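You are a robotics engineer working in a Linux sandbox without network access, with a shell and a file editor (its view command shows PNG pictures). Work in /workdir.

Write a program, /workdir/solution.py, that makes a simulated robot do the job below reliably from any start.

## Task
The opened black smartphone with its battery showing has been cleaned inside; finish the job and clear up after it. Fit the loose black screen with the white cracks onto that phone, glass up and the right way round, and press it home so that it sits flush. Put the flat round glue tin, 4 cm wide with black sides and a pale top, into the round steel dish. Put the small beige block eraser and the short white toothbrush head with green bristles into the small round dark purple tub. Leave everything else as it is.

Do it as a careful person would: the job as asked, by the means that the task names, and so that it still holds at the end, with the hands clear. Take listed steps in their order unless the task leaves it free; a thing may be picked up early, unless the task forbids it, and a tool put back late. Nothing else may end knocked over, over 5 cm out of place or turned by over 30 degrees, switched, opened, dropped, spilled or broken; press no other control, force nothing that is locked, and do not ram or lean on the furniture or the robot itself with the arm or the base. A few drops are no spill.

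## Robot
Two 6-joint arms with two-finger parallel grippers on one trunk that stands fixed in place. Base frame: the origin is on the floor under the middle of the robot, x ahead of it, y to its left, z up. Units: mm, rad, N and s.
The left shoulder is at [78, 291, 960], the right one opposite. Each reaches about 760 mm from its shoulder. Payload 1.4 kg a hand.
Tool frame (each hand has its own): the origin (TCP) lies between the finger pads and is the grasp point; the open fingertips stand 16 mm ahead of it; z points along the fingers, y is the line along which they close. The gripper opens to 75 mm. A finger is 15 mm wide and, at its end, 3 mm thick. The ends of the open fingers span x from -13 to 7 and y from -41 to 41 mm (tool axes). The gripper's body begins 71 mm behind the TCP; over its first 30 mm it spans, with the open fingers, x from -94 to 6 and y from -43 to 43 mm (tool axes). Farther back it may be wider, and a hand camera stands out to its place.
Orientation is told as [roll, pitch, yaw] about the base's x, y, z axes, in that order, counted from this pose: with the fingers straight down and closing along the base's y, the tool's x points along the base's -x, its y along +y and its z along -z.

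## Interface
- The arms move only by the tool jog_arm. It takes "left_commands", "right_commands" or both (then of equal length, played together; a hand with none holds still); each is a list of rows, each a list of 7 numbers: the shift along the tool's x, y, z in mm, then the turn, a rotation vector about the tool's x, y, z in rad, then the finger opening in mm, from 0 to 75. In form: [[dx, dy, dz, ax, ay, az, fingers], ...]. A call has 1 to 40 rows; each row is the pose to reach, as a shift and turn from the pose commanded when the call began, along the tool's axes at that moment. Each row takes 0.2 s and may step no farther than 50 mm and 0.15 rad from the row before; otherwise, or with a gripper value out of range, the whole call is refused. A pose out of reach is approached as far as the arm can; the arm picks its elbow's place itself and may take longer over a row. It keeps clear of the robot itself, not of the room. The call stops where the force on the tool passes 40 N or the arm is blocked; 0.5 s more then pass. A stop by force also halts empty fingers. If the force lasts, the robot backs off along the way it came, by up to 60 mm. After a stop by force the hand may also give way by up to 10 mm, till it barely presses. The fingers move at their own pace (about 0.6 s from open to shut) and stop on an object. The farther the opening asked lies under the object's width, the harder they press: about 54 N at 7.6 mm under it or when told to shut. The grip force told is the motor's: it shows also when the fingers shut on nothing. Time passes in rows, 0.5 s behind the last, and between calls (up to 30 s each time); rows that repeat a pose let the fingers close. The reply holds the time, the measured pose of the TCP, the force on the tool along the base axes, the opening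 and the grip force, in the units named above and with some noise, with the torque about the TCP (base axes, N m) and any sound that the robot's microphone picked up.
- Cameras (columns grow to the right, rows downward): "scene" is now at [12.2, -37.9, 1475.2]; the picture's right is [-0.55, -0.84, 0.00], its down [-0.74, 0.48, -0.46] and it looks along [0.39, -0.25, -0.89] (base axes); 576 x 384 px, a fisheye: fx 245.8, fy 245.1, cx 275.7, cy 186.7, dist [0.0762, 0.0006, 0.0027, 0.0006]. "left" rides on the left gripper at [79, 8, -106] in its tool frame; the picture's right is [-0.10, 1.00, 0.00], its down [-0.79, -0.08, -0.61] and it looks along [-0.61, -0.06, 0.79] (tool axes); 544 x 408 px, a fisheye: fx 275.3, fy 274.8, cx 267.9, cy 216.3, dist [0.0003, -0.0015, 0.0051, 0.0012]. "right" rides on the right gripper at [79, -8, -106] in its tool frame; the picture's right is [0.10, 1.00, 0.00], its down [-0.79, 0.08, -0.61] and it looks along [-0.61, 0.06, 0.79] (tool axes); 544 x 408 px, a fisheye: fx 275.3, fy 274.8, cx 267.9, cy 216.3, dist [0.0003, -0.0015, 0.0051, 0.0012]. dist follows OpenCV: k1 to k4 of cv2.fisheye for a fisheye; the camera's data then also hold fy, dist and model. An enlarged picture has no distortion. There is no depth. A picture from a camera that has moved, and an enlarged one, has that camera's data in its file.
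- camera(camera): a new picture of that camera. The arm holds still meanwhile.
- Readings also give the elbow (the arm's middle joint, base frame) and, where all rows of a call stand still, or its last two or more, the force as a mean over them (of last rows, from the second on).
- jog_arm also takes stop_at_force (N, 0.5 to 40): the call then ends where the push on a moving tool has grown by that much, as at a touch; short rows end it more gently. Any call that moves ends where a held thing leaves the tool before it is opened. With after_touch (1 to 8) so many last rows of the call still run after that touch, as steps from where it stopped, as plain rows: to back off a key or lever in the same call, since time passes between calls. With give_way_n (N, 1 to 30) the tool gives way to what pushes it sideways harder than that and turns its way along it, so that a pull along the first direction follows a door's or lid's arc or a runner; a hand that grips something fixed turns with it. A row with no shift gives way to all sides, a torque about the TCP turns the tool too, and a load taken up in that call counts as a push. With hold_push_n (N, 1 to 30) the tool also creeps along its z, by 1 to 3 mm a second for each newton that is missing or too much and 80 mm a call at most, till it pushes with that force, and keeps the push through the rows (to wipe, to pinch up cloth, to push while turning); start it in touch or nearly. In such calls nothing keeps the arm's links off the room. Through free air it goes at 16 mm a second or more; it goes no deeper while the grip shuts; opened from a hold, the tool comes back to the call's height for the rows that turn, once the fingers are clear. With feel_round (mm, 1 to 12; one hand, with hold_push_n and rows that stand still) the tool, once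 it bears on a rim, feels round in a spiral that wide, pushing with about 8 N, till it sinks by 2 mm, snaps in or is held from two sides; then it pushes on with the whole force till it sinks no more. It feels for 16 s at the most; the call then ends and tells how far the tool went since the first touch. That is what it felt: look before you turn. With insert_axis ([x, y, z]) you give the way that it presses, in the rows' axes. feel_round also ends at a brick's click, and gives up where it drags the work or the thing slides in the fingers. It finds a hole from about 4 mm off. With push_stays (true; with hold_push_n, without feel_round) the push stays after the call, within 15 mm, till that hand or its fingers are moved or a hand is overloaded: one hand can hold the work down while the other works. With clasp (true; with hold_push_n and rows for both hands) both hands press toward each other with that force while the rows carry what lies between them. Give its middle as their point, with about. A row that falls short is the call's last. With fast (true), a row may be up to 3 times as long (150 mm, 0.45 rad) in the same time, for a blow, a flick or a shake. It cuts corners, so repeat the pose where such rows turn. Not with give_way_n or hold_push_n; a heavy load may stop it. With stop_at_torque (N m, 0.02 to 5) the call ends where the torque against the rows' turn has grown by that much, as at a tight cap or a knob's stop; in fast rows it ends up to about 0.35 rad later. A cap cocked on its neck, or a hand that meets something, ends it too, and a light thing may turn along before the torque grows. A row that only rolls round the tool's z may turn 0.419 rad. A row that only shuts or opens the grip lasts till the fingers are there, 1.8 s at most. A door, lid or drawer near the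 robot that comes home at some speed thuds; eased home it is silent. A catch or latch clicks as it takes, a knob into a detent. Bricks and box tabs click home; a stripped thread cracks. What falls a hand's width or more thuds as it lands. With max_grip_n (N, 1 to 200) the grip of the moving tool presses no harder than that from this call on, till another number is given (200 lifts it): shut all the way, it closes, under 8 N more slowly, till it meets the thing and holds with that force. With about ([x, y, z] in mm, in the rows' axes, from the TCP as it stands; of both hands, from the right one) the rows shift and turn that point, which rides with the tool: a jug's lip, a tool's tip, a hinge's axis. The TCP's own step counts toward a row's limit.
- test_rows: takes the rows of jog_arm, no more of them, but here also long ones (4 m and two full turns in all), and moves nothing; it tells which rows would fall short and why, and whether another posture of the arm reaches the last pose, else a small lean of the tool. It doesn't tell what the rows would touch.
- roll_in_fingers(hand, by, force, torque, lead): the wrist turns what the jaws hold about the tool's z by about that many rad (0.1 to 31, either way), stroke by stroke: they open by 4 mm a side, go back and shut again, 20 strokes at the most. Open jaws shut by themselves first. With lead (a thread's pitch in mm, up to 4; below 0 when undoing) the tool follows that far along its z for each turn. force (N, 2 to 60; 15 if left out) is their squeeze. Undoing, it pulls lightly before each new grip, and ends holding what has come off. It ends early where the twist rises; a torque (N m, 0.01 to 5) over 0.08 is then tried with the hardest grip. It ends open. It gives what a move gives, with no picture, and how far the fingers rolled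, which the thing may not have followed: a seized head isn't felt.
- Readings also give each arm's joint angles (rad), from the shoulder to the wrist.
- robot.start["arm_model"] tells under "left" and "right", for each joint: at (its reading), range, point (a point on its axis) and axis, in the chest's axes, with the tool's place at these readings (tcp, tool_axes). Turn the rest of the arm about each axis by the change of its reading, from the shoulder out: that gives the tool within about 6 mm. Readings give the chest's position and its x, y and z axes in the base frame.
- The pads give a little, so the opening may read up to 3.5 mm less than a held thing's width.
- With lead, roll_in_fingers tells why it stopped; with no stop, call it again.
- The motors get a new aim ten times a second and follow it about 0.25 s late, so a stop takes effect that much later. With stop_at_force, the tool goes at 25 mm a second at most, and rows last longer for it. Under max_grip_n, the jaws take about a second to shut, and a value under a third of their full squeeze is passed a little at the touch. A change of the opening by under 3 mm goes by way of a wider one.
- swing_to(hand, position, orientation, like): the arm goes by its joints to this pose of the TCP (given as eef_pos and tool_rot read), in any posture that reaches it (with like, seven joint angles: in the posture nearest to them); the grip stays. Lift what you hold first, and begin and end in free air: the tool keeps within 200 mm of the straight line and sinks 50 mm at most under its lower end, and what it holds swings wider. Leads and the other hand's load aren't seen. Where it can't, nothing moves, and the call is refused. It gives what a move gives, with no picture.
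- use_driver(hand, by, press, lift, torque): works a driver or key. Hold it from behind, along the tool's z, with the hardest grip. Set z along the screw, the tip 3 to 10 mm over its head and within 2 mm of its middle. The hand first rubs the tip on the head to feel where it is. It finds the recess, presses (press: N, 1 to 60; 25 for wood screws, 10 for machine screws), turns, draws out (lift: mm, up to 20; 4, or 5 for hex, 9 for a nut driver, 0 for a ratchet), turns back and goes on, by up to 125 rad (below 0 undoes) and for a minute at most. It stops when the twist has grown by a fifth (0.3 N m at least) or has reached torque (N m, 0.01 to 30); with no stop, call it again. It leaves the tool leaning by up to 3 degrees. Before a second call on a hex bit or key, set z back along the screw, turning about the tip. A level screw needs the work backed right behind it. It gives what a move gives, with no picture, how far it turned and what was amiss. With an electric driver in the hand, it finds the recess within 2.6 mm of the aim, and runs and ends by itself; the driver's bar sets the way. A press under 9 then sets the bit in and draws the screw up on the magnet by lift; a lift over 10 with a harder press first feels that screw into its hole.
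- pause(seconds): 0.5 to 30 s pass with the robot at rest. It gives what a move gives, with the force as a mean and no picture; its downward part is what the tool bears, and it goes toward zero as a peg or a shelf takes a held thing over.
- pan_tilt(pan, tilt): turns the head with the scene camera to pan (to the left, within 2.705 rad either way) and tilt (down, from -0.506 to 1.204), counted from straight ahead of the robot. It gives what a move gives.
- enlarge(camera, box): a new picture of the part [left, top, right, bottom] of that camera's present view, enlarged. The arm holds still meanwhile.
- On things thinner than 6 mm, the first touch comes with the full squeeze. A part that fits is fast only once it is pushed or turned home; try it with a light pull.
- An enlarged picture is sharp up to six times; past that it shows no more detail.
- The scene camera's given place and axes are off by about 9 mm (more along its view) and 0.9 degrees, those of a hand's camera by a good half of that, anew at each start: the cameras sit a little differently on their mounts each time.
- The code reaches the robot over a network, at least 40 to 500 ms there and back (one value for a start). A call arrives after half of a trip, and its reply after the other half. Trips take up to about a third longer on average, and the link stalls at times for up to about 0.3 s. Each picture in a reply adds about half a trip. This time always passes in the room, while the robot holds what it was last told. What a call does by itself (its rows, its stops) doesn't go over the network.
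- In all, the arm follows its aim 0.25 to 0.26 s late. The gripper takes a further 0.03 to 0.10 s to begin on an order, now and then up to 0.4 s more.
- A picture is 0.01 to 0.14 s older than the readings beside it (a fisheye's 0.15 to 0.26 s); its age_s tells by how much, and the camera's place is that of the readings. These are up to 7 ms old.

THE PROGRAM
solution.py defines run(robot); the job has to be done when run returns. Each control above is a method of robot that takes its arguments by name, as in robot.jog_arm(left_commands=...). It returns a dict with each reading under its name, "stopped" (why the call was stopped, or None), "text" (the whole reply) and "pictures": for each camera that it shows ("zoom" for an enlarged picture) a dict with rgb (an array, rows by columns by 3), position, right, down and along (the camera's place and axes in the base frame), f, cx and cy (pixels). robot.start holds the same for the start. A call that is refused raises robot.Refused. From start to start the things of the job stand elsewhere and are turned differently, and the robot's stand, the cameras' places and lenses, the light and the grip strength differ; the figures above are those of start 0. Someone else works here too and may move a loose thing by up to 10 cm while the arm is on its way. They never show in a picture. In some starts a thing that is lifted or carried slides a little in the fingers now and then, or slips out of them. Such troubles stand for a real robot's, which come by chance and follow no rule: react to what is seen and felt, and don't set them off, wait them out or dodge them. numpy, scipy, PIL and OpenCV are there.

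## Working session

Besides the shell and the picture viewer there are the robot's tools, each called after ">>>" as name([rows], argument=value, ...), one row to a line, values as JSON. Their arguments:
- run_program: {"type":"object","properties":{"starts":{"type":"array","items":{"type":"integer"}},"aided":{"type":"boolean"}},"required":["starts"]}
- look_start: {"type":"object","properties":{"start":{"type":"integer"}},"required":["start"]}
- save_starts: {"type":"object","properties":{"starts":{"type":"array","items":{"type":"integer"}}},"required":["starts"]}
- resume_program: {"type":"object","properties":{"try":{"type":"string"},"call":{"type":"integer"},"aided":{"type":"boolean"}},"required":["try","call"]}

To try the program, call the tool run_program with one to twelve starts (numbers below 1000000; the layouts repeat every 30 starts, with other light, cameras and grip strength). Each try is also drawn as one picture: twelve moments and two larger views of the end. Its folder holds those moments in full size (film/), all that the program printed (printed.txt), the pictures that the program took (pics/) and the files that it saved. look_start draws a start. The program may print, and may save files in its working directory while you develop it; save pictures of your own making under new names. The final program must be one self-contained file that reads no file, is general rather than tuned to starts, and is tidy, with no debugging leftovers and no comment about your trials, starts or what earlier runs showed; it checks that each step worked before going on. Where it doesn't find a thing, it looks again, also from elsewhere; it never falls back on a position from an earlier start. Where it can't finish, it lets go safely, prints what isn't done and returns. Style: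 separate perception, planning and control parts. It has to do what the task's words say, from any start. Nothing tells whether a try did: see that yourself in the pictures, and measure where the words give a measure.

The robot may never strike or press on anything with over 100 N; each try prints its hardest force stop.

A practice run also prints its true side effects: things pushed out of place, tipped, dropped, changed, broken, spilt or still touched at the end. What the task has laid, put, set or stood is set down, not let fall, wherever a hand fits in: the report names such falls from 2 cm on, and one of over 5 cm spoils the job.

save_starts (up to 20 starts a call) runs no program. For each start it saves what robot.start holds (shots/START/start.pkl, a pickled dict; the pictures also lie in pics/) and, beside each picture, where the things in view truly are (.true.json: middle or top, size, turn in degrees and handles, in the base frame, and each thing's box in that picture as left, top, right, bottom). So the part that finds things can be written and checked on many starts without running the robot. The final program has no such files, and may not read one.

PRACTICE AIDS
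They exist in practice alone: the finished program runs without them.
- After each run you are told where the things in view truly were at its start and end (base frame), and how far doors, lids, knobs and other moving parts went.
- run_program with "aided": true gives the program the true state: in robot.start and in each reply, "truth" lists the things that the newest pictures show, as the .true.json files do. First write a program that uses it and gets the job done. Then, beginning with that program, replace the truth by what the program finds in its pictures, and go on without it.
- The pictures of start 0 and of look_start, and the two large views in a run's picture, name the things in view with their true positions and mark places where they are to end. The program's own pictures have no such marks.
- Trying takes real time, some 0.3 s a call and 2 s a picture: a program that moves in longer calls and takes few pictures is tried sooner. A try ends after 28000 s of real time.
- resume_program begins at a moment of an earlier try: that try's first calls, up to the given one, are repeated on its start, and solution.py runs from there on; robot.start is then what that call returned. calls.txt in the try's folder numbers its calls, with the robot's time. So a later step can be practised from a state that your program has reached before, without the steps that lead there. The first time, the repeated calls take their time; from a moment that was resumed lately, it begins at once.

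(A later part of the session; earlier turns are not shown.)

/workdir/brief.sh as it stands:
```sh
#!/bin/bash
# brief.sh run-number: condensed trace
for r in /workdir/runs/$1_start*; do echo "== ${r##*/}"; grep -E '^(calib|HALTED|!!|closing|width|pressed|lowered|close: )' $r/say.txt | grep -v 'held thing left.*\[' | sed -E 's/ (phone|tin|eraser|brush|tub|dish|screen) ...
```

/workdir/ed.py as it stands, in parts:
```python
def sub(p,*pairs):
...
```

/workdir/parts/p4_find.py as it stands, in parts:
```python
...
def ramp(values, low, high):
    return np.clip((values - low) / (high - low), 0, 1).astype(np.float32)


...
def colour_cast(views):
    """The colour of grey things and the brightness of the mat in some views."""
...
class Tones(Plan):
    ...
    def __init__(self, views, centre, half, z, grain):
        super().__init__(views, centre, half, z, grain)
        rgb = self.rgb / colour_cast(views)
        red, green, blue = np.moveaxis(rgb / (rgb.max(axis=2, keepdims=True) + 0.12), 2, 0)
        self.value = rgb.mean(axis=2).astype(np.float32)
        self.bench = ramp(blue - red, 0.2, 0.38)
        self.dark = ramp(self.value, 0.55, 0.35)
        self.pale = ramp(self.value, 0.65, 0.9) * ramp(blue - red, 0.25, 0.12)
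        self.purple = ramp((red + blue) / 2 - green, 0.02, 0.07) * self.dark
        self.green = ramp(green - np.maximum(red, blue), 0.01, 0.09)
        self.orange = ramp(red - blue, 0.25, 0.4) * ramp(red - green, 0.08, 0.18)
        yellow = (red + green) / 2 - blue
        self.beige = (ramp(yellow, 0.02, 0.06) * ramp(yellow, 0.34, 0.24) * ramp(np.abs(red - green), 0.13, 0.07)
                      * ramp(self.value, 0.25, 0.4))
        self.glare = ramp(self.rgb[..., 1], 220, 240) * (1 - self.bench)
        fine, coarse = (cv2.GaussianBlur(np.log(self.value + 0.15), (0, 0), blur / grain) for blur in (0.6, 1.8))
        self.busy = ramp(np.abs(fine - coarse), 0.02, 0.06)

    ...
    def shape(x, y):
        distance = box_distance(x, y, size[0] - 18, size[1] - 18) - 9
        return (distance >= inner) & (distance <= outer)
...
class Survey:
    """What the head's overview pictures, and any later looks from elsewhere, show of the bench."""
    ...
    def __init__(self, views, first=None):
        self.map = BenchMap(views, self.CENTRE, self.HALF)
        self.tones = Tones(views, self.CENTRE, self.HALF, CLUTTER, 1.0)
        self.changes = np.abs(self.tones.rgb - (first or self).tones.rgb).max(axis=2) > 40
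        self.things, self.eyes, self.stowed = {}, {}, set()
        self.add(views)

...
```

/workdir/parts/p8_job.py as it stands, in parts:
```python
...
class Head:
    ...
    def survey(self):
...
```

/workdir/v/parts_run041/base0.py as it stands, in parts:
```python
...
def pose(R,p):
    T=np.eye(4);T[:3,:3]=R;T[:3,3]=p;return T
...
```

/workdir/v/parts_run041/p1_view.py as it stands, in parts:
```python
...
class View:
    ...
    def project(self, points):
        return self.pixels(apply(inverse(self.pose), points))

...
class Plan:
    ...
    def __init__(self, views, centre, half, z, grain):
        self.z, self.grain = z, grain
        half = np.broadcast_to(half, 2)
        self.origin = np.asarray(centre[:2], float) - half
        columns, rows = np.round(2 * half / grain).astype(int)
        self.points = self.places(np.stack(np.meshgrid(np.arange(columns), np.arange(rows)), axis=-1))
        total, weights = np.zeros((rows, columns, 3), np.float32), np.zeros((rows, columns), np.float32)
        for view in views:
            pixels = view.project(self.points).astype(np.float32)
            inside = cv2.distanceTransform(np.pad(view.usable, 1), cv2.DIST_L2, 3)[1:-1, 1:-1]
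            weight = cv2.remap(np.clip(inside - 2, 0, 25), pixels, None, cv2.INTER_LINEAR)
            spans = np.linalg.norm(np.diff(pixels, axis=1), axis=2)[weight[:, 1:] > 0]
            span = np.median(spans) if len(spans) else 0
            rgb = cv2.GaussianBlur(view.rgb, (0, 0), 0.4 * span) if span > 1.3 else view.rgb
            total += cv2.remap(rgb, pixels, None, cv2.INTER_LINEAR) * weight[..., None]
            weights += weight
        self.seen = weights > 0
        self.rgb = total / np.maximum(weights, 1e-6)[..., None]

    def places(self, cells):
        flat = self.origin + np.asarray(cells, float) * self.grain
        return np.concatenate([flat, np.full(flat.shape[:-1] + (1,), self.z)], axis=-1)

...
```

>>> run_program(starts=[70,71,72,73,74,75,76,77,78,79,80,81])

```text
start 70: the program ran to its end; ended at 350 s after 165 calls; force stops 0; side effects: none; picture: runs/044_start70/film.png
truly, at the start (base frame, mm): cracked phone middle [459.0, -94.0, 766.0], turned -93.0 degrees; UV glue tin middle [465.0, 45.0, 768.0], turned -90.0 degrees; screw dish top [658.0, -15.0, 784.0], turned -90.0 degrees; screw tub middle [380.0, 44.0, 781.0], turned -8.0 degrees; toothbrush head middle [523.0, 44.0, 769.0], turned -43.0 degrees; tape wad middle [391.0, 242.0, 761.0], turned -90.0 degrees; laminator power switch middle [347.0, 375.0, 809.0], turned to -12.0 degrees (shut -12.0, open 12.0); backlight panel middle [476.0, 175.0, 761.0], turned -177.0 degrees; data plug middle [391.0, -381.0, 768.0], turned 165.0 degrees; abrasive pad middle [408.0, -413.0, 767.0], turned -91.0 degrees; laminator start button middle [351.0, 420.0, 810.0], slid to -0.0 (shut 0.0, open 2.0); flux syringe plunger middle [437.0, -340.0, 766.0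], slid to 0.0 (shut 0.0, open 19.0); charging port flex middle [534.0, 66.0, 766.0], turned -118.0 degrees; laminator lid middle [486.0, 402.0, 861.0], turned to -0.0 degrees (shut 0.0, open 100.0); back film middle [469.0, -396.0, 766.0], turned -90.0 degrees; steel tweezers arm middle [463.0, -358.0, 767.0], turned to 3.0 degrees (shut 3.0, open 0.0)
truly, at the end (base frame, mm): cracked phone middle [459.0, -94.0, 766.0], turned -93.0 degrees; UV glue tin middle [638.0, -23.0, 790.0], turned -105.0 degrees; screw dish top [658.0, -15.0, 784.0], turned -90.0 degrees; rubber eraser middle [382.0, 46.0, 773.0], turned -63.0 degrees; screw tub middle [380.0, 44.0, 781.0], turned -8.0 degrees; toothbrush head middle [379.0, 50.0, 784.0], turned -51.0 degrees; laminator lid middle [486.0, 402.0, 861.0], turned to -0.0 degrees (shut 0.0, open 100.0); tape wad middle [391.0, 242.0, 761.0], turned -90.0 degrees; vacuum laminator middle [485.0, 402.0, 806.0], turned -90.0 degrees; contact strip middle [388.0, 229.0, 760.0], turned -90.0 degrees; contact strip middle [394.0, 227.0, 760.0], turned -90.0 degrees; glue crumb middle [397.0, -319.0, 764.0], turned -90.0 degrees; data plug middle [391.0, -381.0, 768.0], turned 165.0 degrees; steel spatula middle [408.0, -254.0, 765.0], turned 54.0 degrees; flux syringe plunger middle [437.0, -340.0, 766.0], slid to 0.0 (shut 0.0, open 19.0); abrasive pad middle [408.0, -413.0, 767.0], turned -91.0 degrees
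truly, parts that move: laminator power switch turns from -12 (shut) to 12 (open) degrees: -12 at the start, -12 to -12 on the way, -12 at the end; laminator start button slides from 0 (shut) to 2 (open) mm: -0 at the start, -0 to -0 on the way, -0 at the end; flux syringe plunger slides from 0 (shut) to 19 (open) mm: 0 at the start, 0 to 0 on the way, 0 at the end; laminator lid turns from 0 (shut) to 100 (open) degrees: -0 at the start, -0 to -0 on the way, -0 at the end; steel tweezers arm turns from 3 (shut) to 0 (open) degrees: 3 at the start, 3 to 3 on the way, 3 at the end; black tweezers arm turns from 3 (shut) to 0 (open) degrees: 3 at the start, 3 to 3 on the way, 3 at the end; three key slides from 0 (shut) to 1 (open) mm: -0 at the start, -0 to -0 on the way, -0 at the end; six key slides from 0 (shut) to 1 (open) mm: -0 at the start, -0 to -0 on the way, -0 at the end
The job is done.

start 71: the program ran to its end; ended at 380 s after 162 calls; force stops 0; side effects: none; picture: runs/044_start71/film.png
truly, at the start (base frame, mm): cracked phone middle [459.0, -44.0, 766.0], turned -93.0 degrees; UV glue tin middle [465.0, 95.0, 768.0], turned -90.0 degrees; screw dish top [658.0, 35.0, 784.0], turned -90.0 degrees; rubber eraser middle [581.0, -55.0, 773.0], turned -90.0 degrees; screw tub middle [387.0, 94.0, 781.0], turned -91.0 degrees; toothbrush head middle [523.0, 94.0, 769.0], turned -43.0 degrees; abrasive pad middle [408.0, -363.0, 767.0], turned -91.0 degrees; data plug middle [391.0, -331.0, 768.0], turned 165.0 degrees; cracked screen middle [383.0, -40.0, 765.0], turned -92.0 degrees; tape wad middle [391.0, 292.0, 761.0], turned -90.0 degrees; backlight panel middle [476.0, 225.0, 761.0], turned -177.0 degrees; glue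 crumb middle [397.0, -269.0, 764.0], turned -90.0 degrees; charging port flex middle [534.0, 116.0, 766.0], turned -118.0 degrees; back film middle [469.0, -346.0, 766.0], turned -90.0 degrees; flux syringe plunger middle [437.0, -290.0, 766.0], slid to 0.0 (shut 0.0, open 19.0); phone battery middle [458.0, -54.0, 766.0], turned -93.0 degrees
truly, at the end (base frame, mm): cracked phone middle [460.0, -44.0, 766.0], turned -94.0 degrees; UV glue tin middle [641.0, 23.0, 790.0], turned -173.0 degrees; screw dish top [658.0, 35.0, 784.0], turned -90.0 degrees; rubber eraser middle [388.0, 96.0, 773.0], turned -64.0 degrees; screw tub middle [386.0, 94.0, 781.0], turned -91.0 degrees; toothbrush head middle [386.0, 98.0, 784.0], turned -32.0 degrees; laminator lid middle [486.0, 452.0, 861.0], turned to -0.0 degrees (shut 0.0, open 100.0); data plug middle [391.0, -331.0, 768.0], turned 165.0 degrees; glue crumb middle [397.0, -269.0, 764.0], turned -90.0 degrees; abrasive pad middle [408.0, -363.0, 767.0], turned -91.0 degrees; flux syringe plunger middle [437.0, -290.0, 766.0], slid to 0.0 (shut 0.0, open 19.0); steel spatula middle [408.0, -204.0, 765.0], turned 54.0 degrees; steel tweezers arm middle [463.0, -308.0, 767.0], turned to 3.0 degrees (shut 3.0, open 0.0); steel tweezers middle [469.0, -306.0, 764.0], turned 16.0 degrees; flux syringe middle [474.0, -279.0, 766.0], turned -164.0 degrees; tape wad middle [391.0, 292.0, 761.0], turned -90.0 degrees
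truly, parts that move: flux syringe plunger slides from 0 (shut) to 19 (open) mm: 0 at the start, 0 to 0 on the way, 0 at the end; steel tweezers arm turns from 3 (shut) to 0 (open) degrees: 3 at the start, 3 to 3 on the way, 3 at the end; laminator power switch turns from -12 (shut) to 12 (open) degrees: -12 at the start, -12 to -12 on the way, -12 at the end; laminator lid turns from 0 (shut) to 100 (open) degrees: -0 at the start, -0 to -0 on the way, -0 at the end; laminator start button slides from 0 (shut) to 2 (open) mm: -0 at the start, -0 to -0 on the way, -0 at the end; black tweezers arm turns from 3 (shut) to 0 (open) degrees: 3 at the start, 3 to 3 on the way, 3 at the end; glue syringe plunger slides from 0 (shut) to 19 (open) mm: 0 at the start, 0 to 0 on the way, 0 at the end
Starting over: the tin has moved
The job is done.

start 72: the simulator could not run this start; take another

start 73: the simulator could not run this start; take another

start 74: the program ran to its end; ended at 394 s after 166 calls; force stops 0; side effects: none; picture: runs/044_start74/film.png
truly, at the start (base frame, mm): cracked phone middle [459.0, -44.0, 766.0], turned -93.0 degrees; UV glue tin middle [465.0, 95.0, 768.0], turned -90.0 degrees; screw dish top [658.0, 35.0, 784.0], turned -90.0 degrees; rubber eraser middle [581.0, -55.0, 773.0], turned -90.0 degrees; screw tub middle [392.0, 86.0, 780.0], turned 85.0 degrees; toothbrush head middle [523.0, 94.0, 769.0], turned -43.0 degrees; abrasive pad middle [408.0, -363.0, 767.0], turned -91.0 degrees; data plug middle [391.0, -331.0, 768.0], turned 165.0 degrees; tape wad middle [391.0, 292.0, 761.0], turned -90.0 degrees; backlight panel middle [476.0, 225.0, 761.0], turned -177.0 degrees;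 glue crumb middle [397.0, -269.0, 764.0], turned -90.0 degrees; cracked screen middle [383.0, -40.0, 765.0], turned -92.0 degrees; flux syringe plunger middle [437.0, -290.0, 766.0], slid to 0.0 (shut 0.0, open 19.0); back film middle [469.0, -346.0, 766.0], turned -90.0 degrees; steel tweezers arm middle [463.0, -308.0, 767.0], turned to 3.0 degrees (shut 3.0, open 0.0); steel tweezers middle [469.0, -306.0, 764.0], turned 16.0 degrees
truly, at the end (base frame, mm): cracked phone middle [460.0, -44.0, 766.0], turned -93.0 degrees; UV glue tin middle [639.0, 42.0, 790.0], turned -156.0 degrees; screw dish top [658.0, 35.0, 784.0], turned -90.0 degrees; rubber eraser middle [391.0, 83.0, 772.0], turned -65.0 degrees; screw tub middle [392.0, 86.0, 780.0], turned 85.0 degrees; toothbrush head middle [392.0, 90.0, 783.0], turned -42.0 degrees; laminator lid middle [486.0, 452.0, 861.0], turned to -0.0 degrees (shut 0.0, open 100.0); data plug middle [391.0, -331.0, 768.0], turned 165.0 degrees; glue crumb middle [397.0, -269.0, 764.0], turned -90.0 degrees; tape wad middle [391.0, 292.0, 761.0], turned -90.0 degrees; contact strip middle [388.0, 279.0, 760.0], turned -90.0 degrees; abrasive pad middle [408.0, -363.0, 767.0], turned -91.0 degrees; contact strip middle [394.0, 277.0, 760.0], turned -90.0 degrees; flux syringe plunger middle [437.0, -290.0, 766.0], slid to 0.0 (shut 0.0, open 19.0); steel spatula middle [408.0, -204.0, 765.0], turned 54.0 degrees; steel tweezers arm middle [463.0, -308.0, 767.0], turned to 3.0 degrees (shut 3.0, open 0.0)
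truly, parts that move: flux syringe plunger slides from 0 (shut) to 19 (open) mm: 0 at the start, 0 to 0 on the way, 0 at the end; steel tweezers arm turns from 3 (shut) to 0 (open) degrees: 3 at the start, 3 to 3 on the way, 3 at the end; laminator power switch turns from -12 (shut) to 12 (open) degrees: -12 at the start, -12 to -12 on the way, -12 at the end; laminator lid turns from 0 (shut) to 100 (open) degrees: -0 at the start, -0 to -0 on the way, -0 at the end; laminator start button slides from 0 (shut) to 2 (open) mm: -0 at the start, -0 to -0 on the way, -0 at the end; black tweezers arm turns from 3 (shut) to 0 (open) degrees: 3 at the start, 3 to 3 on the way, 3 at the end; glue syringe plunger slides from 0 (shut) to 19 (open) mm: 0 at the start, 0 to 0 on the way, 0 at the end
Starting over: stopped in row 11 (left hand): the held thing left the tool; the commanded pose is now the measured one
The job is done.

start 75: the program did not end by itself; ended at 196 s after 110 calls; force stops 0; side effects: none; picture: runs/044_start75/film.png
truly, at the start (base frame, mm): cracked phone middle [459.0, 6.0, 766.0], turned -93.0 degrees; UV glue tin middle [458.0, 146.0, 768.0], turned -3.0 degrees; screw dish top [658.0, 85.0, 784.0], turned -90.0 degrees; screw tub middle [390.0, 149.0, 780.0], turned -90.0 degrees; toothbrush head middle [523.0, 144.0, 769.0], turned -43.0 degrees; tape wad middle [391.0, 342.0, 761.0], turned -90.0 degrees; backlight panel middle [476.0, 275.0, 761.0], turned -177.0 degrees; abrasive pad middle [408.0, -313.0, 767.0], turned -91.0 degrees; data plug middle [391.0, -281.0, 768.0], turned 165.0 degrees; laminator power switch middle [347.0, 475.0, 809.0], turned to -12.0 degrees (shut -12.0, open 12.0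); charging port flex middle [534.0, 166.0, 766.0], turned -118.0 degrees; back film middle [469.0, -296.0, 766.0], turned -90.0 degrees; cracked screen middle [383.0, 10.0, 765.0], turned -92.0 degrees; steel tweezers arm middle [463.0, -258.0, 767.0], turned to 3.0 degrees (shut 3.0, open 0.0); steel tweezers middle [469.0, -256.0, 764.0], turned 16.0 degrees; flux syringe plunger middle [437.0, -240.0, 766.0], slid to 0.0 (shut 0.0, open 19.0)
truly, at the end (base frame, mm): cracked phone middle [459.0, 6.0, 766.0], turned -93.0 degrees; UV glue tin middle [643.0, 91.0, 790.0], turned 21.0 degrees; screw dish top [658.0, 85.0, 784.0], turned -90.0 degrees; rubber eraser middle [581.0, -5.0, 773.0], turned -90.0 degrees; screw tub middle [390.0, 149.0, 780.0], turned -90.0 degrees; toothbrush head middle [523.0, 144.0, 769.0], turned -43.0 degrees; laminator lid middle [486.0, 502.0, 861.0], turned to -0.0 degrees (shut 0.0, open 100.0); data plug middle [391.0, -281.0, 768.0], turned 165.0 degrees; tape wad middle [391.0, 342.0, 761.0], turned -90.0 degrees; abrasive pad middle [408.0, -313.0, 767.0], turned -91.0 degrees; glue crumb middle [397.0, -219.0, 764.0], turned -90.0 degrees; flux syringe plunger middle [437.0, -240.0, 766.0], slid to 0.0 (shut 0.0, open 19.0); film tab middle [447.0, 236.0, 760.0], turned -90.0 degrees; steel tweezers arm middle [463.0, -258.0, 767.0], turned to 3.0 degrees (shut 3.0, open 0.0)
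truly, parts that move: laminator power switch turns from -12 (shut) to 12 (open) degrees: -12 at the start, -12 to -12 on the way, -12 at the end; steel tweezers arm turns from 3 (shut) to 0 (open) degrees: 3 at the start, 3 to 3 on the way, 3 at the end; flux syringe plunger slides from 0 (shut) to 19 (open) mm: 0 at the start, 0 to 0 on the way, 0 at the end; laminator lid turns from 0 (shut) to 100 (open) degrees: -0 at the start, -0 to -0 on the way, -0 at the end; laminator start button slides from 0 (shut) to 2 (open) mm: -0 at the start, -0 to -0 on the way, -0 at the end; black tweezers arm turns from 3 (shut) to 0 (open) degrees: 3 at the start, 3 to 3 on the way, 3 at the end; glue syringe plunger slides from 0 (shut) to 19 (open) mm: 0 at the start, 0 to 0 on the way, 0 at the end

start 76: the program ran to its end; ended at 494 s after 204 calls; force stops 0; side effects: none; picture: runs/044_start76/film.png
truly, at the start (base frame, mm): cracked phone middle [459.0, -94.0, 766.0], turned -93.0 degrees; UV glue tin middle [455.0, 47.0, 768.0], turned -90.0 degrees; screw dish top [658.0, -15.0, 784.0], turned -90.0 degrees; rubber eraser middle [581.0, -105.0, 773.0], turned -90.0 degrees; screw tub middle [387.0, 40.0, 781.0], turned -1.0 degrees; toothbrush head middle [523.0, 44.0, 769.0], turned -43.0 degrees; data plug middle [391.0, -380.0, 768.0], turned 165.0 degrees; abrasive pad middle [408.0, -413.0, 767.0], turned -91.0 degrees; tape wad middle [391.0, 242.0, 761.0], turned -90.0 degrees; backlight panel middle [476.0, 175.0, 761.0], turned -177.0 degrees; glue crumb middle [397.0, -319.0, 764.0], turned -90.0 degrees; cracked screen middle [383.0, -90.0, 765.0], turned -92.0 degrees; flux syringe plunger middle [437.0, -340.0, 766.0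], slid to 0.0 (shut 0.0, open 19.0); charging port flex middle [534.0, 66.0, 766.0], turned -118.0 degrees; back film middle [469.0, -396.0, 766.0], turned -90.0 degrees; steel tweezers arm middle [463.0, -358.0, 767.0], turned to 3.0 degrees (shut 3.0, open 0.0)
truly, at the end (base frame, mm): cracked phone middle [459.0, -94.0, 766.0], turned -93.0 degrees; UV glue tin middle [641.0, -25.0, 790.0], turned -94.0 degrees; screw dish top [658.0, -15.0, 784.0], turned -90.0 degrees; rubber eraser middle [389.0, 40.0, 773.0], turned -61.0 degrees; screw tub middle [387.0, 39.0, 781.0], turned -1.0 degrees; toothbrush head middle [386.0, 44.0, 792.0], turned -59.0 degrees; laminator lid middle [486.0, 402.0, 861.0], turned to -0.0 degrees (shut 0.0, open 100.0); glue crumb middle [397.0, -319.0, 764.0], turned -90.0 degrees; data plug middle [391.0, -380.0, 768.0], turned 165.0 degrees; steel spatula middle [408.0, -254.0, 765.0], turned 54.0 degrees; vacuum laminator middle [485.0, 402.0, 806.0], turned -90.0 degrees; tape wad middle [391.0, 242.0, 761.0], turned -90.0 degrees; flux syringe plunger middle [437.0, -340.0, 766.0], slid to 0.0 (shut 0.0, open 19.0); black tweezers arm middle [446.0, -249.0, 767.0], turned to 3.0 degrees (shut 3.0, open 0.0); abrasive pad middle [408.0, -413.0, 767.0], turned -91.0 degrees; black tweezers middle [453.0, -245.0, 764.0], turned 29.0 degrees
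truly, parts that move: flux syringe plunger slides from 0 (shut) to 19 (open) mm: 0 at the start, 0 to 0 on the way, 0 at the end; steel tweezers arm turns from 3 (shut) to 0 (open) degrees: 3 at the start, 3 to 3 on the way, 3 at the end; black tweezers arm turns from 3 (shut) to 0 (open) degrees: 3 at the start, 3 to 3 on the way, 3 at the end; laminator power switch turns from -12 (shut) to 12 (open) degrees: -12 at the start, -12 to -12 on the way, -12 at the end; laminator lid turns from 0 (shut) to 100 (open) degrees: -0 at the start, -0 to -0 on the way, -0 at the end; laminator start button slides from 0 (shut) to 2 (open) mm: -0 at the start, -0 to -0 on the way, -0 at the end; three key slides from 0 (shut) to 1 (open) mm: -0 at the start, -0 to -0 on the way, -0 at the end; six key slides from 0 (shut) to 1 (open) mm: -0 at the start, -0 to -0 on the way, -0 at the end
Starting over: stopped in row 9 (right hand): the held thing left the tool; the commanded pose is now the measured one
Starting over: the fingers missed the screen
The job is done.

start 77: the program ran to its end; ended at 359 s after 147 calls; force stops 0; side effects: none; picture: runs/044_start77/film.png
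truly, at the start (base frame, mm): cracked phone middle [459.0, -94.0, 766.0], turned -93.0 degrees; UV glue tin middle [465.0, 45.0, 768.0], turned -90.0 degrees; screw dish top [658.0, -15.0, 784.0], turned -90.0 degrees; rubber eraser middle [581.0, -105.0, 773.0], turned -90.0 degrees; screw tub middle [390.0, 49.0, 780.0], turned -90.0 degrees; toothbrush head middle [523.0, 44.0, 769.0], turned -43.0 degrees; cracked screen middle [383.0, -90.0, 765.0], turned -92.0 degrees; steel spatula middle [408.0, -254.0, 765.0], turned 54.0 degrees; black tweezers arm middle [446.0, -249.0, 767.0], turned to 3.0 degrees (shut 3.0, open 0.0); phone battery middle [458.0, -104.0, 766.0], turned -93.0 degrees; black tweezers middle [453.0, -245.0, 764.0], turned 29.0 degrees; glue crumb middle [397.0, -319.0, 764.0], turned -90.0 degrees; glue syringe middle [499.0, -239.0, 766.0], turned -150.0 degrees; tape wad middle [391.0, 242.0, 761.0], turned -90.0 degrees; flux syringe plunger middle [437.0, -340.0, 766.0], slid to 0.0 (shut 0.0, open 19.0); steel spudger middle [492.0, -280.0, 766.0], turned 23.0 degrees
truly, at the end (base frame, mm): cracked phone middle [459.0, -94.0, 766.0], turned -93.0 degrees; UV glue tin middle [641.0, -25.0, 790.0], turned -104.0 degrees; screw dish top [658.0, -15.0, 784.0], turned -90.0 degrees; rubber eraser middle [391.0, 47.0, 773.0], turned -61.0 degrees; screw tub middle [390.0, 49.0, 780.0], turned -90.0 degrees; toothbrush head middle [387.0, 54.0, 784.0], turned -36.0 degrees; laminator lid middle [486.0, 402.0, 861.0], turned to -0.0 degrees (shut 0.0, open 100.0); glue crumb middle [397.0, -319.0, 764.0], turned -90.0 degrees; data plug middle [391.0, -381.0, 768.0], turned 165.0 degrees; steel spatula middle [408.0, -254.0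, 765.0], turned 54.0 degrees; flux syringe plunger middle [437.0, -340.0, 766.0], slid to 0.0 (shut 0.0, open 19.0); vacuum laminator middle [485.0, 402.0, 806.0], turned -90.0 degrees; abrasive pad middle [408.0, -413.0, 767.0], turned -91.0 degrees; black tweezers arm middle [446.0, -249.0, 767.0], turned to 3.0 degrees (shut 3.0, open 0.0); tape wad middle [391.0, 242.0, 761.0], turned -90.0 degrees; black tweezers middle [453.0, -245.0, 764.0], turned 29.0 degrees
truly, parts that move: black tweezers arm turns from 3 (shut) to 0 (open) degrees: 3 at the start, 3 to 3 on the way, 3 at the end; flux syringe plunger slides from 0 (shut) to 19 (open) mm: 0 at the start, 0 to 0 on the way, 0 at the end; laminator power switch turns from -12 (shut) to 12 (open) degrees: -12 at the start, -12 to -12 on the way, -12 at the end; laminator lid turns from 0 (shut) to 100 (open) degrees: -0 at the start, -0 to -0 on the way, -0 at the end; laminator start button slides from 0 (shut) to 2 (open) mm: -0 at the start, -0 to -0 on the way, -0 at the end; glue syringe plunger slides from 0 (shut) to 19 (open) mm: 0 at the start, 0 to 0 on the way, 0 at the end
The job is done.

start 78: the simulator could not run this start; take another

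start 79: the program ran to its end; ended at 357 s after 156 calls; force stops 0; side effects: none; picture: runs/044_start79/film.png
truly, at the start (base frame, mm): cracked phone middle [459.0, -44.0, 766.0], turned -93.0 degrees; UV glue tin middle [465.0, 95.0, 768.0], turned -90.0 degrees; screw dish top [658.0, 35.0, 784.0], turned -90.0 degrees; rubber eraser middle [581.0, -55.0, 773.0], turned -90.0 degrees; screw tub middle [390.0, 99.0, 780.0], turned -90.0 degrees; toothbrush head middle [523.0, 94.0, 769.0], turned -43.0 degrees; cracked screen middle [383.0, -40.0, 765.0], turned -92.0 degrees; steel spatula middle [408.0, -204.0, 765.0], turned 54.0 degrees; black tweezers arm middle [446.0, -199.0, 767.0], turned to 3.0 degrees (shut 3.0, open 0.0); black tweezers middle [453.0, -195.0, 764.0], turned 29.0 degrees; phone battery middle [458.0, -54.0, 766.0], turned -93.0 degrees; glue crumb middle [397.0, -269.0, 764.0], turned -90.0 degrees; glue syringe plunger middle [467.0, -208.0, 766.0], slid to 0.0 (shut 0.0, open 19.0); tape wad middle [391.0, 292.0, 761.0], turned -90.0 degrees; backlight panel middle [476.0, 225.0, 761.0], turned -177.0 degrees; glue syringe middle [499.0, -189.0, 766.0], turned -150.0 degrees
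truly, at the end (base frame, mm): cracked phone middle [459.0, -44.0, 766.0], turned -93.0 degrees; UV glue tin middle [646.0, 42.0, 790.0], turned -64.0 degrees; screw dish top [658.0, 35.0, 784.0], turned -90.0 degrees; rubber eraser middle [385.0, 94.0, 772.0], turned -64.0 degrees; screw tub middle [389.0, 99.0, 780.0], turned -89.0 degrees; toothbrush head middle [390.0, 108.0, 784.0], turned -32.0 degrees; laminator lid middle [486.0, 452.0, 861.0], turned to -0.0 degrees (shut 0.0, open 100.0); tape wad middle [391.0, 292.0, 761.0], turned -90.0 degrees; contact strip middle [388.0, 279.0, 760.0], turned -90.0 degrees; contact strip middle [394.0, 277.0, 760.0], turned -90.0 degrees; data plug middle [391.0, -331.0, 768.0], turned 165.0 degrees; glue crumb middle [397.0, -269.0, 764.0], turned -90.0 degrees; abrasive pad middle [408.0, -363.0, 767.0], turned -91.0 degrees; flux syringe plunger middle [437.0, -290.0, 766.0], slid to 0.0 (shut 0.0, open 19.0); vacuum laminator middle [485.0, 452.0, 806.0], turned -90.0 degrees; steel spatula middle [408.0, -204.0, 765.0], turned 54.0 degrees
truly, parts that move: black tweezers arm turns from 3 (shut) to 0 (open) degrees: 3 at the start, 3 to 3 on the way, 3 at the end; glue syringe plunger slides from 0 (shut) to 19 (open) mm: 0 at the start, 0 to 0 on the way, 0 at the end; flux syringe plunger slides from 0 (shut) to 19 (open) mm: 0 at the start, 0 to 0 on the way, 0 at the end; laminator power switch turns from -12 (shut) to 12 (open) degrees: -12 at the start, -12 to -12 on the way, -12 at the end; laminator lid turns from 0 (shut) to 100 (open) degrees: -0 at the start, -0 to -0 on the way, -0 at the end; laminator start button slides from 0 (shut) to 2 (open) mm: -0 at the start, -0 to -0 on the way, -0 at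 the end; steel tweezers arm turns from 3 (shut) to 0 (open) degrees: 3 at the start, 3 to 3 on the way, 3 at the end
The job is done.

start 80: the program ran to its end; ended at 481 s after 165 calls; force stops 0; side effects: none; picture: runs/044_start80/film.png
truly, at the start (base frame, mm): cracked phone middle [459.0, -44.0, 766.0], turned -93.0 degrees; UV glue tin middle [465.0, 95.0, 768.0], turned -90.0 degrees; screw dish top [658.0, 35.0, 784.0], turned -90.0 degrees; rubber eraser middle [581.0, -55.0, 773.0], turned -90.0 degrees; screw tub middle [377.0, 87.0, 780.0], turned 91.0 degrees; toothbrush head middle [523.0, 94.0, 769.0], turned -43.0 degrees; tape wad middle [391.0, 292.0, 761.0], turned -90.0 degrees; abrasive pad middle [408.0, -363.0, 767.0], turned -91.0 degrees; data plug middle [391.0, -330.0, 768.0], turned 165.0 degrees; backlight panel middle [476.0, 225.0, 761.0], turned -177.0 degrees; laminator power switch middle [347.0, 425.0, 809.0], turned to -12.0 degrees (shut -12.0, open 12.0); glue crumb middle [397.0, -269.0, 764.0], turned -90.0 degrees; back film middle [469.0, -346.0, 766.0], turned -90.0 degrees; flux syringe plunger middle [437.0, -290.0, 766.0], slid to 0.0 (shut 0.0, open 19.0); steel tweezers arm middle [463.0, -308.0, 767.0], turned to 3.0 degrees (shut 3.0, open 0.0); steel tweezers middle [469.0, -306.0, 764.0], turned 16.0 degrees
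truly, at the end (base frame, mm): cracked phone middle [459.0, -44.0, 766.0], turned -93.0 degrees; UV glue tin middle [634.0, 42.0, 790.0], turned -135.0 degrees; screw dish top [658.0, 35.0, 784.0], turned -90.0 degrees; rubber eraser middle [377.0, 88.0, 772.0], turned -64.0 degrees; screw tub middle [376.0, 87.0, 780.0], turned 91.0 degrees; toothbrush head middle [373.0, 92.0, 783.0], turned -38.0 degrees; laminator lid middle [486.0, 452.0, 861.0], turned to -0.0 degrees (shut 0.0, open 100.0); tape wad middle [391.0, 292.0, 761.0], turned -90.0 degrees; contact strip middle [388.0, 279.0, 760.0], turned -90.0 degrees; contact strip middle [393.0, 277.0, 760.0], turned -90.0 degrees; data plug middle [391.0, -330.0, 768.0], turned 165.0 degrees; glue crumb middle [397.0, -269.0, 764.0], turned -90.0 degrees; abrasive pad middle [408.0, -363.0, 767.0], turned -91.0 degrees; vacuum laminator middle [485.0, 452.0, 806.0], turned -90.0 degrees; flux syringe plunger middle [437.0, -290.0, 766.0], slid to 0.0 (shut 0.0, open 19.0); steel spatula middle [408.0, -204.0, 765.0], turned 54.0 degrees
truly, parts that move: laminator power switch turns from -12 (shut) to 12 (open) degrees: -12 at the start, -12 to -12 on the way, -12 at the end; flux syringe plunger slides from 0 (shut) to 19 (open) mm: 0 at the start, 0 to 0 on the way, 0 at the end; steel tweezers arm turns from 3 (shut) to 0 (open) degrees: 3 at the start, 3 to 3 on the way, 3 at the end; laminator lid turns from 0 (shut) to 100 (open) degrees: -0 at the start, -0 to -0 on the way, -0 at the end; laminator start button slides from 0 (shut) to 2 (open) mm: -0 at the start, -0 to -0 on the way, -0 at the end; black tweezers arm turns from 3 (shut) to 0 (open) degrees: 3 at the start, 3 to 3 on the way, 3 at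 the end; glue syringe plunger slides from 0 (shut) to 19 (open) mm: 0 at the start, 0 to 0 on the way, 0 at the end
Starting over: the tin has moved
The job is done.

start 81: the simulator could not run this start; take another
```

```bash
cd /workdir; ls runs | grep 044; ls -la runs/044_start75; cat runs/044_start75/printed.txt; tail -12 runs/044_start75/calls.txt; ls runs/044_start75/pics | tail -8; df -h /workdir /tmp; du -sh runs; free -m; uptime; ps aux --sort=-%cpu | head -8; cat /sys/fs/cgroup/memory.max /sys/fs/cgroup/memory.peak /sys/fs/cgroup/memory.events 2>/dev/null
```

```text
044_start70
044_start71
044_start72
044_start73
044_start74
044_start75
044_start76
044_start77
044_start78
044_start79
044_start80
044_start81
total 1484
drwxr-xr-x   4 agent agent    4096 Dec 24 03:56 .
drwxr-xr-x 144 agent agent    4096 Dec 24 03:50 ..
-rw-r--r--   1 agent agent    2025 Jan  1  1970 calls.txt
drwxr-xr-x   2 agent agent    4096 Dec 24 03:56 film
-rw-r--r--   1 agent agent 1400136 Jan  1  1970 film.png
drwxr-xr-x   2 agent agent    4096 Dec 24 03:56 pics
-rw-r--r--   1 agent agent       0 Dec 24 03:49 printed.txt
-rw-r--r--   1 agent agent   96408 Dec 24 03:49 solution.py
99 181.2 s jog_arm
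100 183.8 s jog_arm
101 183.8 s camera
102 185.4 s jog_arm
103 187.6 s jog_arm
104 195.2 s jog_arm
105 195.3 s enlarge
106 195.4 s enlarge
107 195.5 s enlarge
108 195.6 s enlarge
109 195.7 s enlarge
110 195.8 s enlarge
130_zoom.json
130_zoom.png
131_zoom.json
131_zoom.png
132_zoom.json
132_zoom.png
133_zoom.json
133_zoom.png
Filesystem      Size  Used Avail Use% Mounted on
/dev/vda        252G   15G   67G  19% /
/dev/vda        252G   15G   67G  19% /
14G	runs
               total        used        free      shared  buff/cache   available
Mem:            3984         367        3042          13         815        3616
Swap:              0           0           0
 04:08:32 up  8:26,  0 users,  load average: 0.80, 9.57, 10.13
USER       PID %CPU %MEM    VSZ   RSS TTY      STAT START   TIME COMMAND
root         1  0.4  0.3  67504 14484 ?        S<Ll Dec23   2:10 /process_api --firecracker-init --addr 0.0.0.0:2024 --max-ws-buffer-size 32768 --block-local-connections --log-vsock-port 5002 --control-vsock-port 5001 --listen-vsock-port 2024 --tcp-readiness-only --auth-required
root     22314  0.2  0.0      0     0 ?        I    04:03   0:00 [kdamond.0]
root        51  0.1  0.0      0     0 ?        S    Dec23   0:59 [kswapd0]
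root     22286  0.0  0.0      0     0 ?        I    04:01   0:00 [kworker/1:2-cgroup_pidlist_destroy]
root     18977  0.0  0.0      0     0 ?        I    03:56   0:00 [kworker/0:0-events]
root     22294  0.0  0.0      0     0 ?        I    04:01   0:00 [kworker/0:1-cgroup_free]
```

```bash
cd /workdir; for r in runs/039_start50 runs/043_start60 runs/044_start7[0479] runs/044_start75 runs/044_start80; do echo -n "$r: "; awk '{t=$2; if (prev_kind=="enlarge" && t-prev>4) printf "%d:%.0f ",$1,t-prev; prev=t; prev_kind=$4}' $r/calls.txt; echo; done; ./brief.sh 044 2>&1 | cut -c1-600
```

```text
runs/039_start50: 21:17 84:18 111:16 139:14 148:14 
runs/043_start60: 21:14 87:16 112:16 149:15 
runs/044_start70: 21:17 94:17 120:15 143:16 
runs/044_start74: 21:17 80:16 102:8 126:31 145:14 
runs/044_start77: 21:17 81:17 103:37 126:29 
runs/044_start79: 21:17 77:16 104:8 134:17 
runs/044_start75: 21:17 87:16 
runs/044_start80: 21:17 82:15 94:26 119:28 143:16 
== 044_start70
calib 0.89|calib 0.9|closing at [1.1 1.9 3.5] |width 69.2| ['heard: snap']|pressed 1|width 40.7 |lowered [-1.2 -0.5 -1.1]|width 25.8 |lowered [-1.2 0.1 -0.4]|width 9.1 |lowered [-0.1 0.3 -1.4]|
== 044_start71
calib 0.92|calib 0.9|closing at [-0.2 0.8 3. ] |width 69.4| ['heard: snap']|pressed 1|HALTED the tin has moved|width 41.0 |lowered [-0.6 2.1 0.2]|width 26.1 |lowered [-0.5 0.7 -0.5]|width 5.5 |lowered [-1.6 0.9 -1.9]|
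== 044_start72
grep: /workdir/runs/044_start72/say.txt: No such file or directory

== 044_start73
grep: /workdir/runs/044_start73/say.txt: No such file or directory

== 044_start74
calib 0.91|calib 0.92|closing at [1. 0.9 3.7] |width 69.4| ['heard: snap']|pressed 1|width 40.9 |lowered [-0. 1. -0.6]|width 25.7 |lowered [-0.9 -0.5 -1.2]|width 5.3 |HALTED stopped in row 11 (left hand): the held thing left the tool; th|width 9.0 |lowered [-1. 0. -0.5]|
== 044_start75
grep: /workdir/runs/044_start75/say.txt: No such file or directory

== 044_start76
calib 0.91|calib 0.9|closing at [1. 2.2 3.2] |width 69.2|HALTED stopped in row 9 (right hand): the held thing left the tool; th|closing at [-0.4 -1.6 3.1] |width 55.0|HALTED the fingers missed the screen|closing at [1.2 0.5 2.7] |width 69.2| ['heard: snap']|pressed 1|width 40.7 |lowered [-2. -0.4 -1.4]|width 25.9 |lowered [-0.8 -0.1 -1.2]|width 9.1 |lowered [0.6 0.3 0.2]|
== 044_start77
calib 0.91|calib 0.91|closing at [0.5 1.8 3.6] |width 69.1| ['heard: snap']|pressed 1|width 40.8 |lowered [-0.2 -0.5 -1.3]|width 25.6 |lowered [0.4 -0.8 0.3]|width 5.2 |lowered [-0.4 0.5 -0.4]|
== 044_start78
grep: /workdir/runs/044_start78/say.txt: No such file or directory

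== 044_start79
calib 0.89|calib 0.91|closing at [0.5 2.2 3.8] |width 69.4| ['heard: snap']|pressed 1|width 40.7 |lowered [-2.4 0.8 -0. ]|width 26.0 |lowered [0.1 -0. -0.9]|width 5.2 |lowered [0. 0.3 -1. ]|
== 044_start80
calib 0.88|calib 0.9|closing at [1.6 1.3 3.6] |width 69.4| ['heard: snap']|pressed 1|HALTED the tin has moved|width 40.8 |lowered [-0.7 0.1 -1.2]|width 25.8 |lowered [-0.4 0.7 0.1]|width 9.2 |lowered [-0.2 -0.4 -0.1]|
== 044_start81
grep: /workdir/runs/044_start81/say.txt: No such file or directory
```

```bash
cd /workdir; for s in 72 73 78 81; do echo "$s: $(cat runs/044_start$s/printed.txt)"; done; grep -n "\.points\b" parts/p[0-9]*.py | grep -v "outline\.\|arm\.\|arcs\.\|Outline" | cut -c1-170; grep -n "first" parts/p4_find.py parts/p8_job.py
```

```text
72: Starting over: stopped in row 10 (right hand): the held thing left the tool; the commanded pose is now the measured one
Starting over: the tin has moved
73: 
78: Starting over: the eraser has moved
81: 
parts/p1_view.py:77:        self.points = self.places(np.stack(np.meshgrid(np.arange(columns), np.arange(rows)), axis=-1))
parts/p1_view.py:80:            pixels = view.project(self.points).astype(np.float32)
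parts/p4_find.py:63:        local = apply(inverse(frame), self.points)
parts/p4_find.py:175:    under = border(PHONE_SIZE, -np.inf, 2)(*np.moveaxis(apply(inverse(phone), tones.points), 2, 0)[:2])
parts/p4_find.py:300:        weight = (ramp(top, 0.2, 0.5) + 1e-6) * (np.linalg.norm(tones.points - frame[:3, 3], axis=-1) < 17)
parts/p4_find.py:301:        frame = pose(None, np.tensordot(weight, tones.points, 2) / weight.sum())
parts/p6_plan.py:37:            clutter &= self._shape(without, survey.things[without])(self.tones.points) > 4
parts/p4_find.py:68:        """The poses at which most of each (tone, shape) part shows that tone, best first, with their scores."""
parts/p4_find.py:406:    def __init__(self, views, first=None):
parts/p4_find.py:409:        self.changes = np.abs(self.tones.rgb - (first or self).tones.rgb).max(axis=2) > 40
parts/p4_find.py:414:        """Whether the bench looks different at a pose than it did in the first survey."""
parts/p8_job.py:17:        self.first = None
parts/p8_job.py:21:        if self.first is None:
parts/p8_job.py:26:        survey = Survey(views, self.first)
parts/p8_job.py:27:        self.first = self.first or survey
```

```bash
cd /workdir; python3 - <<'E'
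from ed import sub
sub('parts/p1_view.py',
('''        self.points = self.places(np.stack(np.meshgrid(np.arange(columns), np.arange(rows)), axis=-1))
        total, weights = np.zeros((rows, columns, 3), np.float32), np.zeros((rows, columns), np.float32)
        for view in views:
            pixels = view.project(self.points).astype(np.float32)
''','''        self.rgb, weights = np.zeros((rows, columns, 3), np.float32), np.zeros((rows, columns), np.float32)
        strips = np.array_split(self.points, 1 + weights.size // 30000)
        for view in views:
            pixels = np.concatenate([view.project(strip).astype(np.float32) for strip in strips])
'''),
('''            total += cv2.remap''','''            self.rgb += cv2.remap'''),
('''        self.rgb = total / np.maximum(weights, 1e-6)[..., None]
''','''        self.rgb /= np.maximum(weights, 1e-6)[..., None]

    @property
    def points(self):
        """The place of each cell."""
        rows, columns = np.indices(self.rgb.shape[:2], np.int16)
        return self.places(np.dstack([columns, rows]))
'''))
sub('parts/p4_find.py',
('''        rgb = self.rgb / colour_cast(views)
''','''        rgb = self.rgb / colour_cast(views).astype(np.float32)
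'''),
('''    def __init__(self, views, first=None):''','''    def __init__(self, views, first_colours=None):'''),
('''        self.changes = np.abs(self.tones.rgb - (first or self).tones.rgb).max(axis=2) > 40
''','''        self.first_colours = self.tones.rgb if first_colours is None else first_colours
        self.changes = np.abs(self.tones.rgb - self.first_colours).max(axis=2) > 40
'''))
sub('parts/p8_job.py',
('self.first = None','self.first_colours = None'),
('if self.first is None:','if self.first_colours is None:'),
('Survey(views, self.first)','Survey(views, self.first_colours)'),
('self.first = self.first or survey','self.first_colours = survey.first_colours'))
E
sed -i 's/s1=timed(.survey.,lambda:Survey(vs));.*/s=timed("survey",lambda:Survey(vs))\nfor _ in range(3): s=timed("survey",lambda:Survey(vs,s.first_colours))\nprint({k:six(F)[[0,1,2,5]].round(1) for k,F in s.things.items()})/' t19.py; python3 t19.py; grep -m1 SURVEY runs/043_start60/say.txt; sed -n 68,105p parts/p1_view.py
```

```text
imports 95.0859375
level      cpu 2.5 s  kept 0 MB  peak 24 MB  rss max 138
map        cpu 0.4 s  kept 17 MB  peak 54 MB  rss max 169
tones      cpu 0.2 s  kept 17 MB  peak 32 MB  rss max 169
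slabs      cpu 2.3 s  kept 0 MB  peak 23 MB  rss max 169
tin        cpu 3.5 s  kept 0 MB  peak 59 MB  rss max 176
eraser     cpu 0.6 s  kept 0 MB  peak 73 MB  rss max 208
brush      cpu 1.9 s  kept 0 MB  peak 26 MB  rss max 208
tub        cpu 0.4 s  kept 0 MB  peak 32 MB  rss max 208
dish       cpu 0.4 s  kept 0 MB  peak 50 MB  rss max 208
survey     cpu 10.5 s  kept 35 MB  peak 107 MB  rss max 235
survey     cpu 10.7 s  kept 35 MB  peak 107 MB  rss max 268
survey     cpu 10.5 s  kept 35 MB  peak 107 MB  rss max 283
survey     cpu 10.3 s  kept 35 MB  peak 107 MB  rss max 283
{'screen': array([388.7, -30.5, 766.3,  88.6]), 'phone': array([465.2, -33.9, 770. ,  86.9]), 'tin': array([470.7, 104.5, 774. ,   0. ]), 'eraser': array([592.8, -45.9, 772. ,   0. ]), 'brush': array([526.9, 106.3, 766.5, -42. ]), 'tub': array([390.7, 102.7, 797. ,  -0. ]), 'dish': array([666.,  46., 812.,   0.])}
SURVEY screen [389 -31 766  89] phone [465 -34 770  87] tin [471 105 774   0] eraser [593 -46 772   0] brush [527 106 766 -42] tub [391 103 797   0] dish [666  46 812   0]

class Plan:
    """The bench as seen from straight above: views laid out on the level plane at height z."""

    def __init__(self, views, centre, half, z, grain):
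        self.z, self.grain = z, grain
        half = np.broadcast_to(half, 2)
        self.origin = np.asarray(centre[:2], float) - half
        columns, rows = np.round(2 * half / grain).astype(int)
        self.rgb, weights = np.zeros((rows, columns, 3), np.float32), np.zeros((rows, columns), np.float32)
        strips = np.array_split(self.points, 1 + weights.size // 30000)
        for view in views:
            pixels = np.concatenate([view.project(strip).astype(np.float32) for strip in strips])
            inside = cv2.distanceTransform(np.pad(view.usable, 1), cv2.DIST_L2, 3)[1:-1, 1:-1]
            weight = cv2.remap(np.clip(inside - 2, 0, 25), pixels, None, cv2.INTER_LINEAR)
            spans = np.linalg.norm(np.diff(pixels, axis=1), axis=2)[weight[:, 1:] > 0]
            span = np.median(spans) if len(spans) else 0
            rgb = cv2.GaussianBlur(view.rgb, (0, 0), 0.4 * span) if span > 1.3 else view.rgb
            self.rgb += cv2.remap(rgb, pixels, None, cv2.INTER_LINEAR) * weight[..., None]
            weights += weight
        self.seen = weights > 0
        self.rgb /= np.maximum(weights, 1e-6)[..., None]

    @property
    def points(self):
        """The place of each cell."""
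        rows, columns = np.indices(self.rgb.shape[:2], np.int16)
        return self.places(np.dstack([columns, rows]))

    def places(self, cells):
        flat = self.origin + np.asarray(cells, float) * self.grain
        return np.concatenate([flat, np.full(flat.shape[:-1] + (1,), self.z)], axis=-1)

    def cells(self, points):
        return (np.asarray(points, float)[..., :2] - self.origin) / self.grain
```

```bash
cd /workdir; python3 - <<'E'
from ed import sub
sub('parts/p4_find.py',
('''    for _ in range(3):
        weight = (ramp(top, 0.2, 0.5) + 1e-6) * (np.linalg.norm(tones.points - frame[:3, 3], axis=-1) < 17)
        frame = pose(None, np.tensordot(weight, tones.points, 2) / weight.sum())
''','''    points = tones.points
    for _ in range(3):
        weight = (ramp(top, 0.2, 0.5) + 1e-6) * (np.linalg.norm(points - frame[:3, 3], axis=-1) < 17)
        frame = pose(None, np.tensordot(weight, points, 2) / weight.sum())
'''))
E
./mk.sh; rm -rf runs/00[1-7]_* runs/01[0-9]_* runs/02[0-5]_*/log.pkl; du -sh runs
```

```text
12G	runs
```

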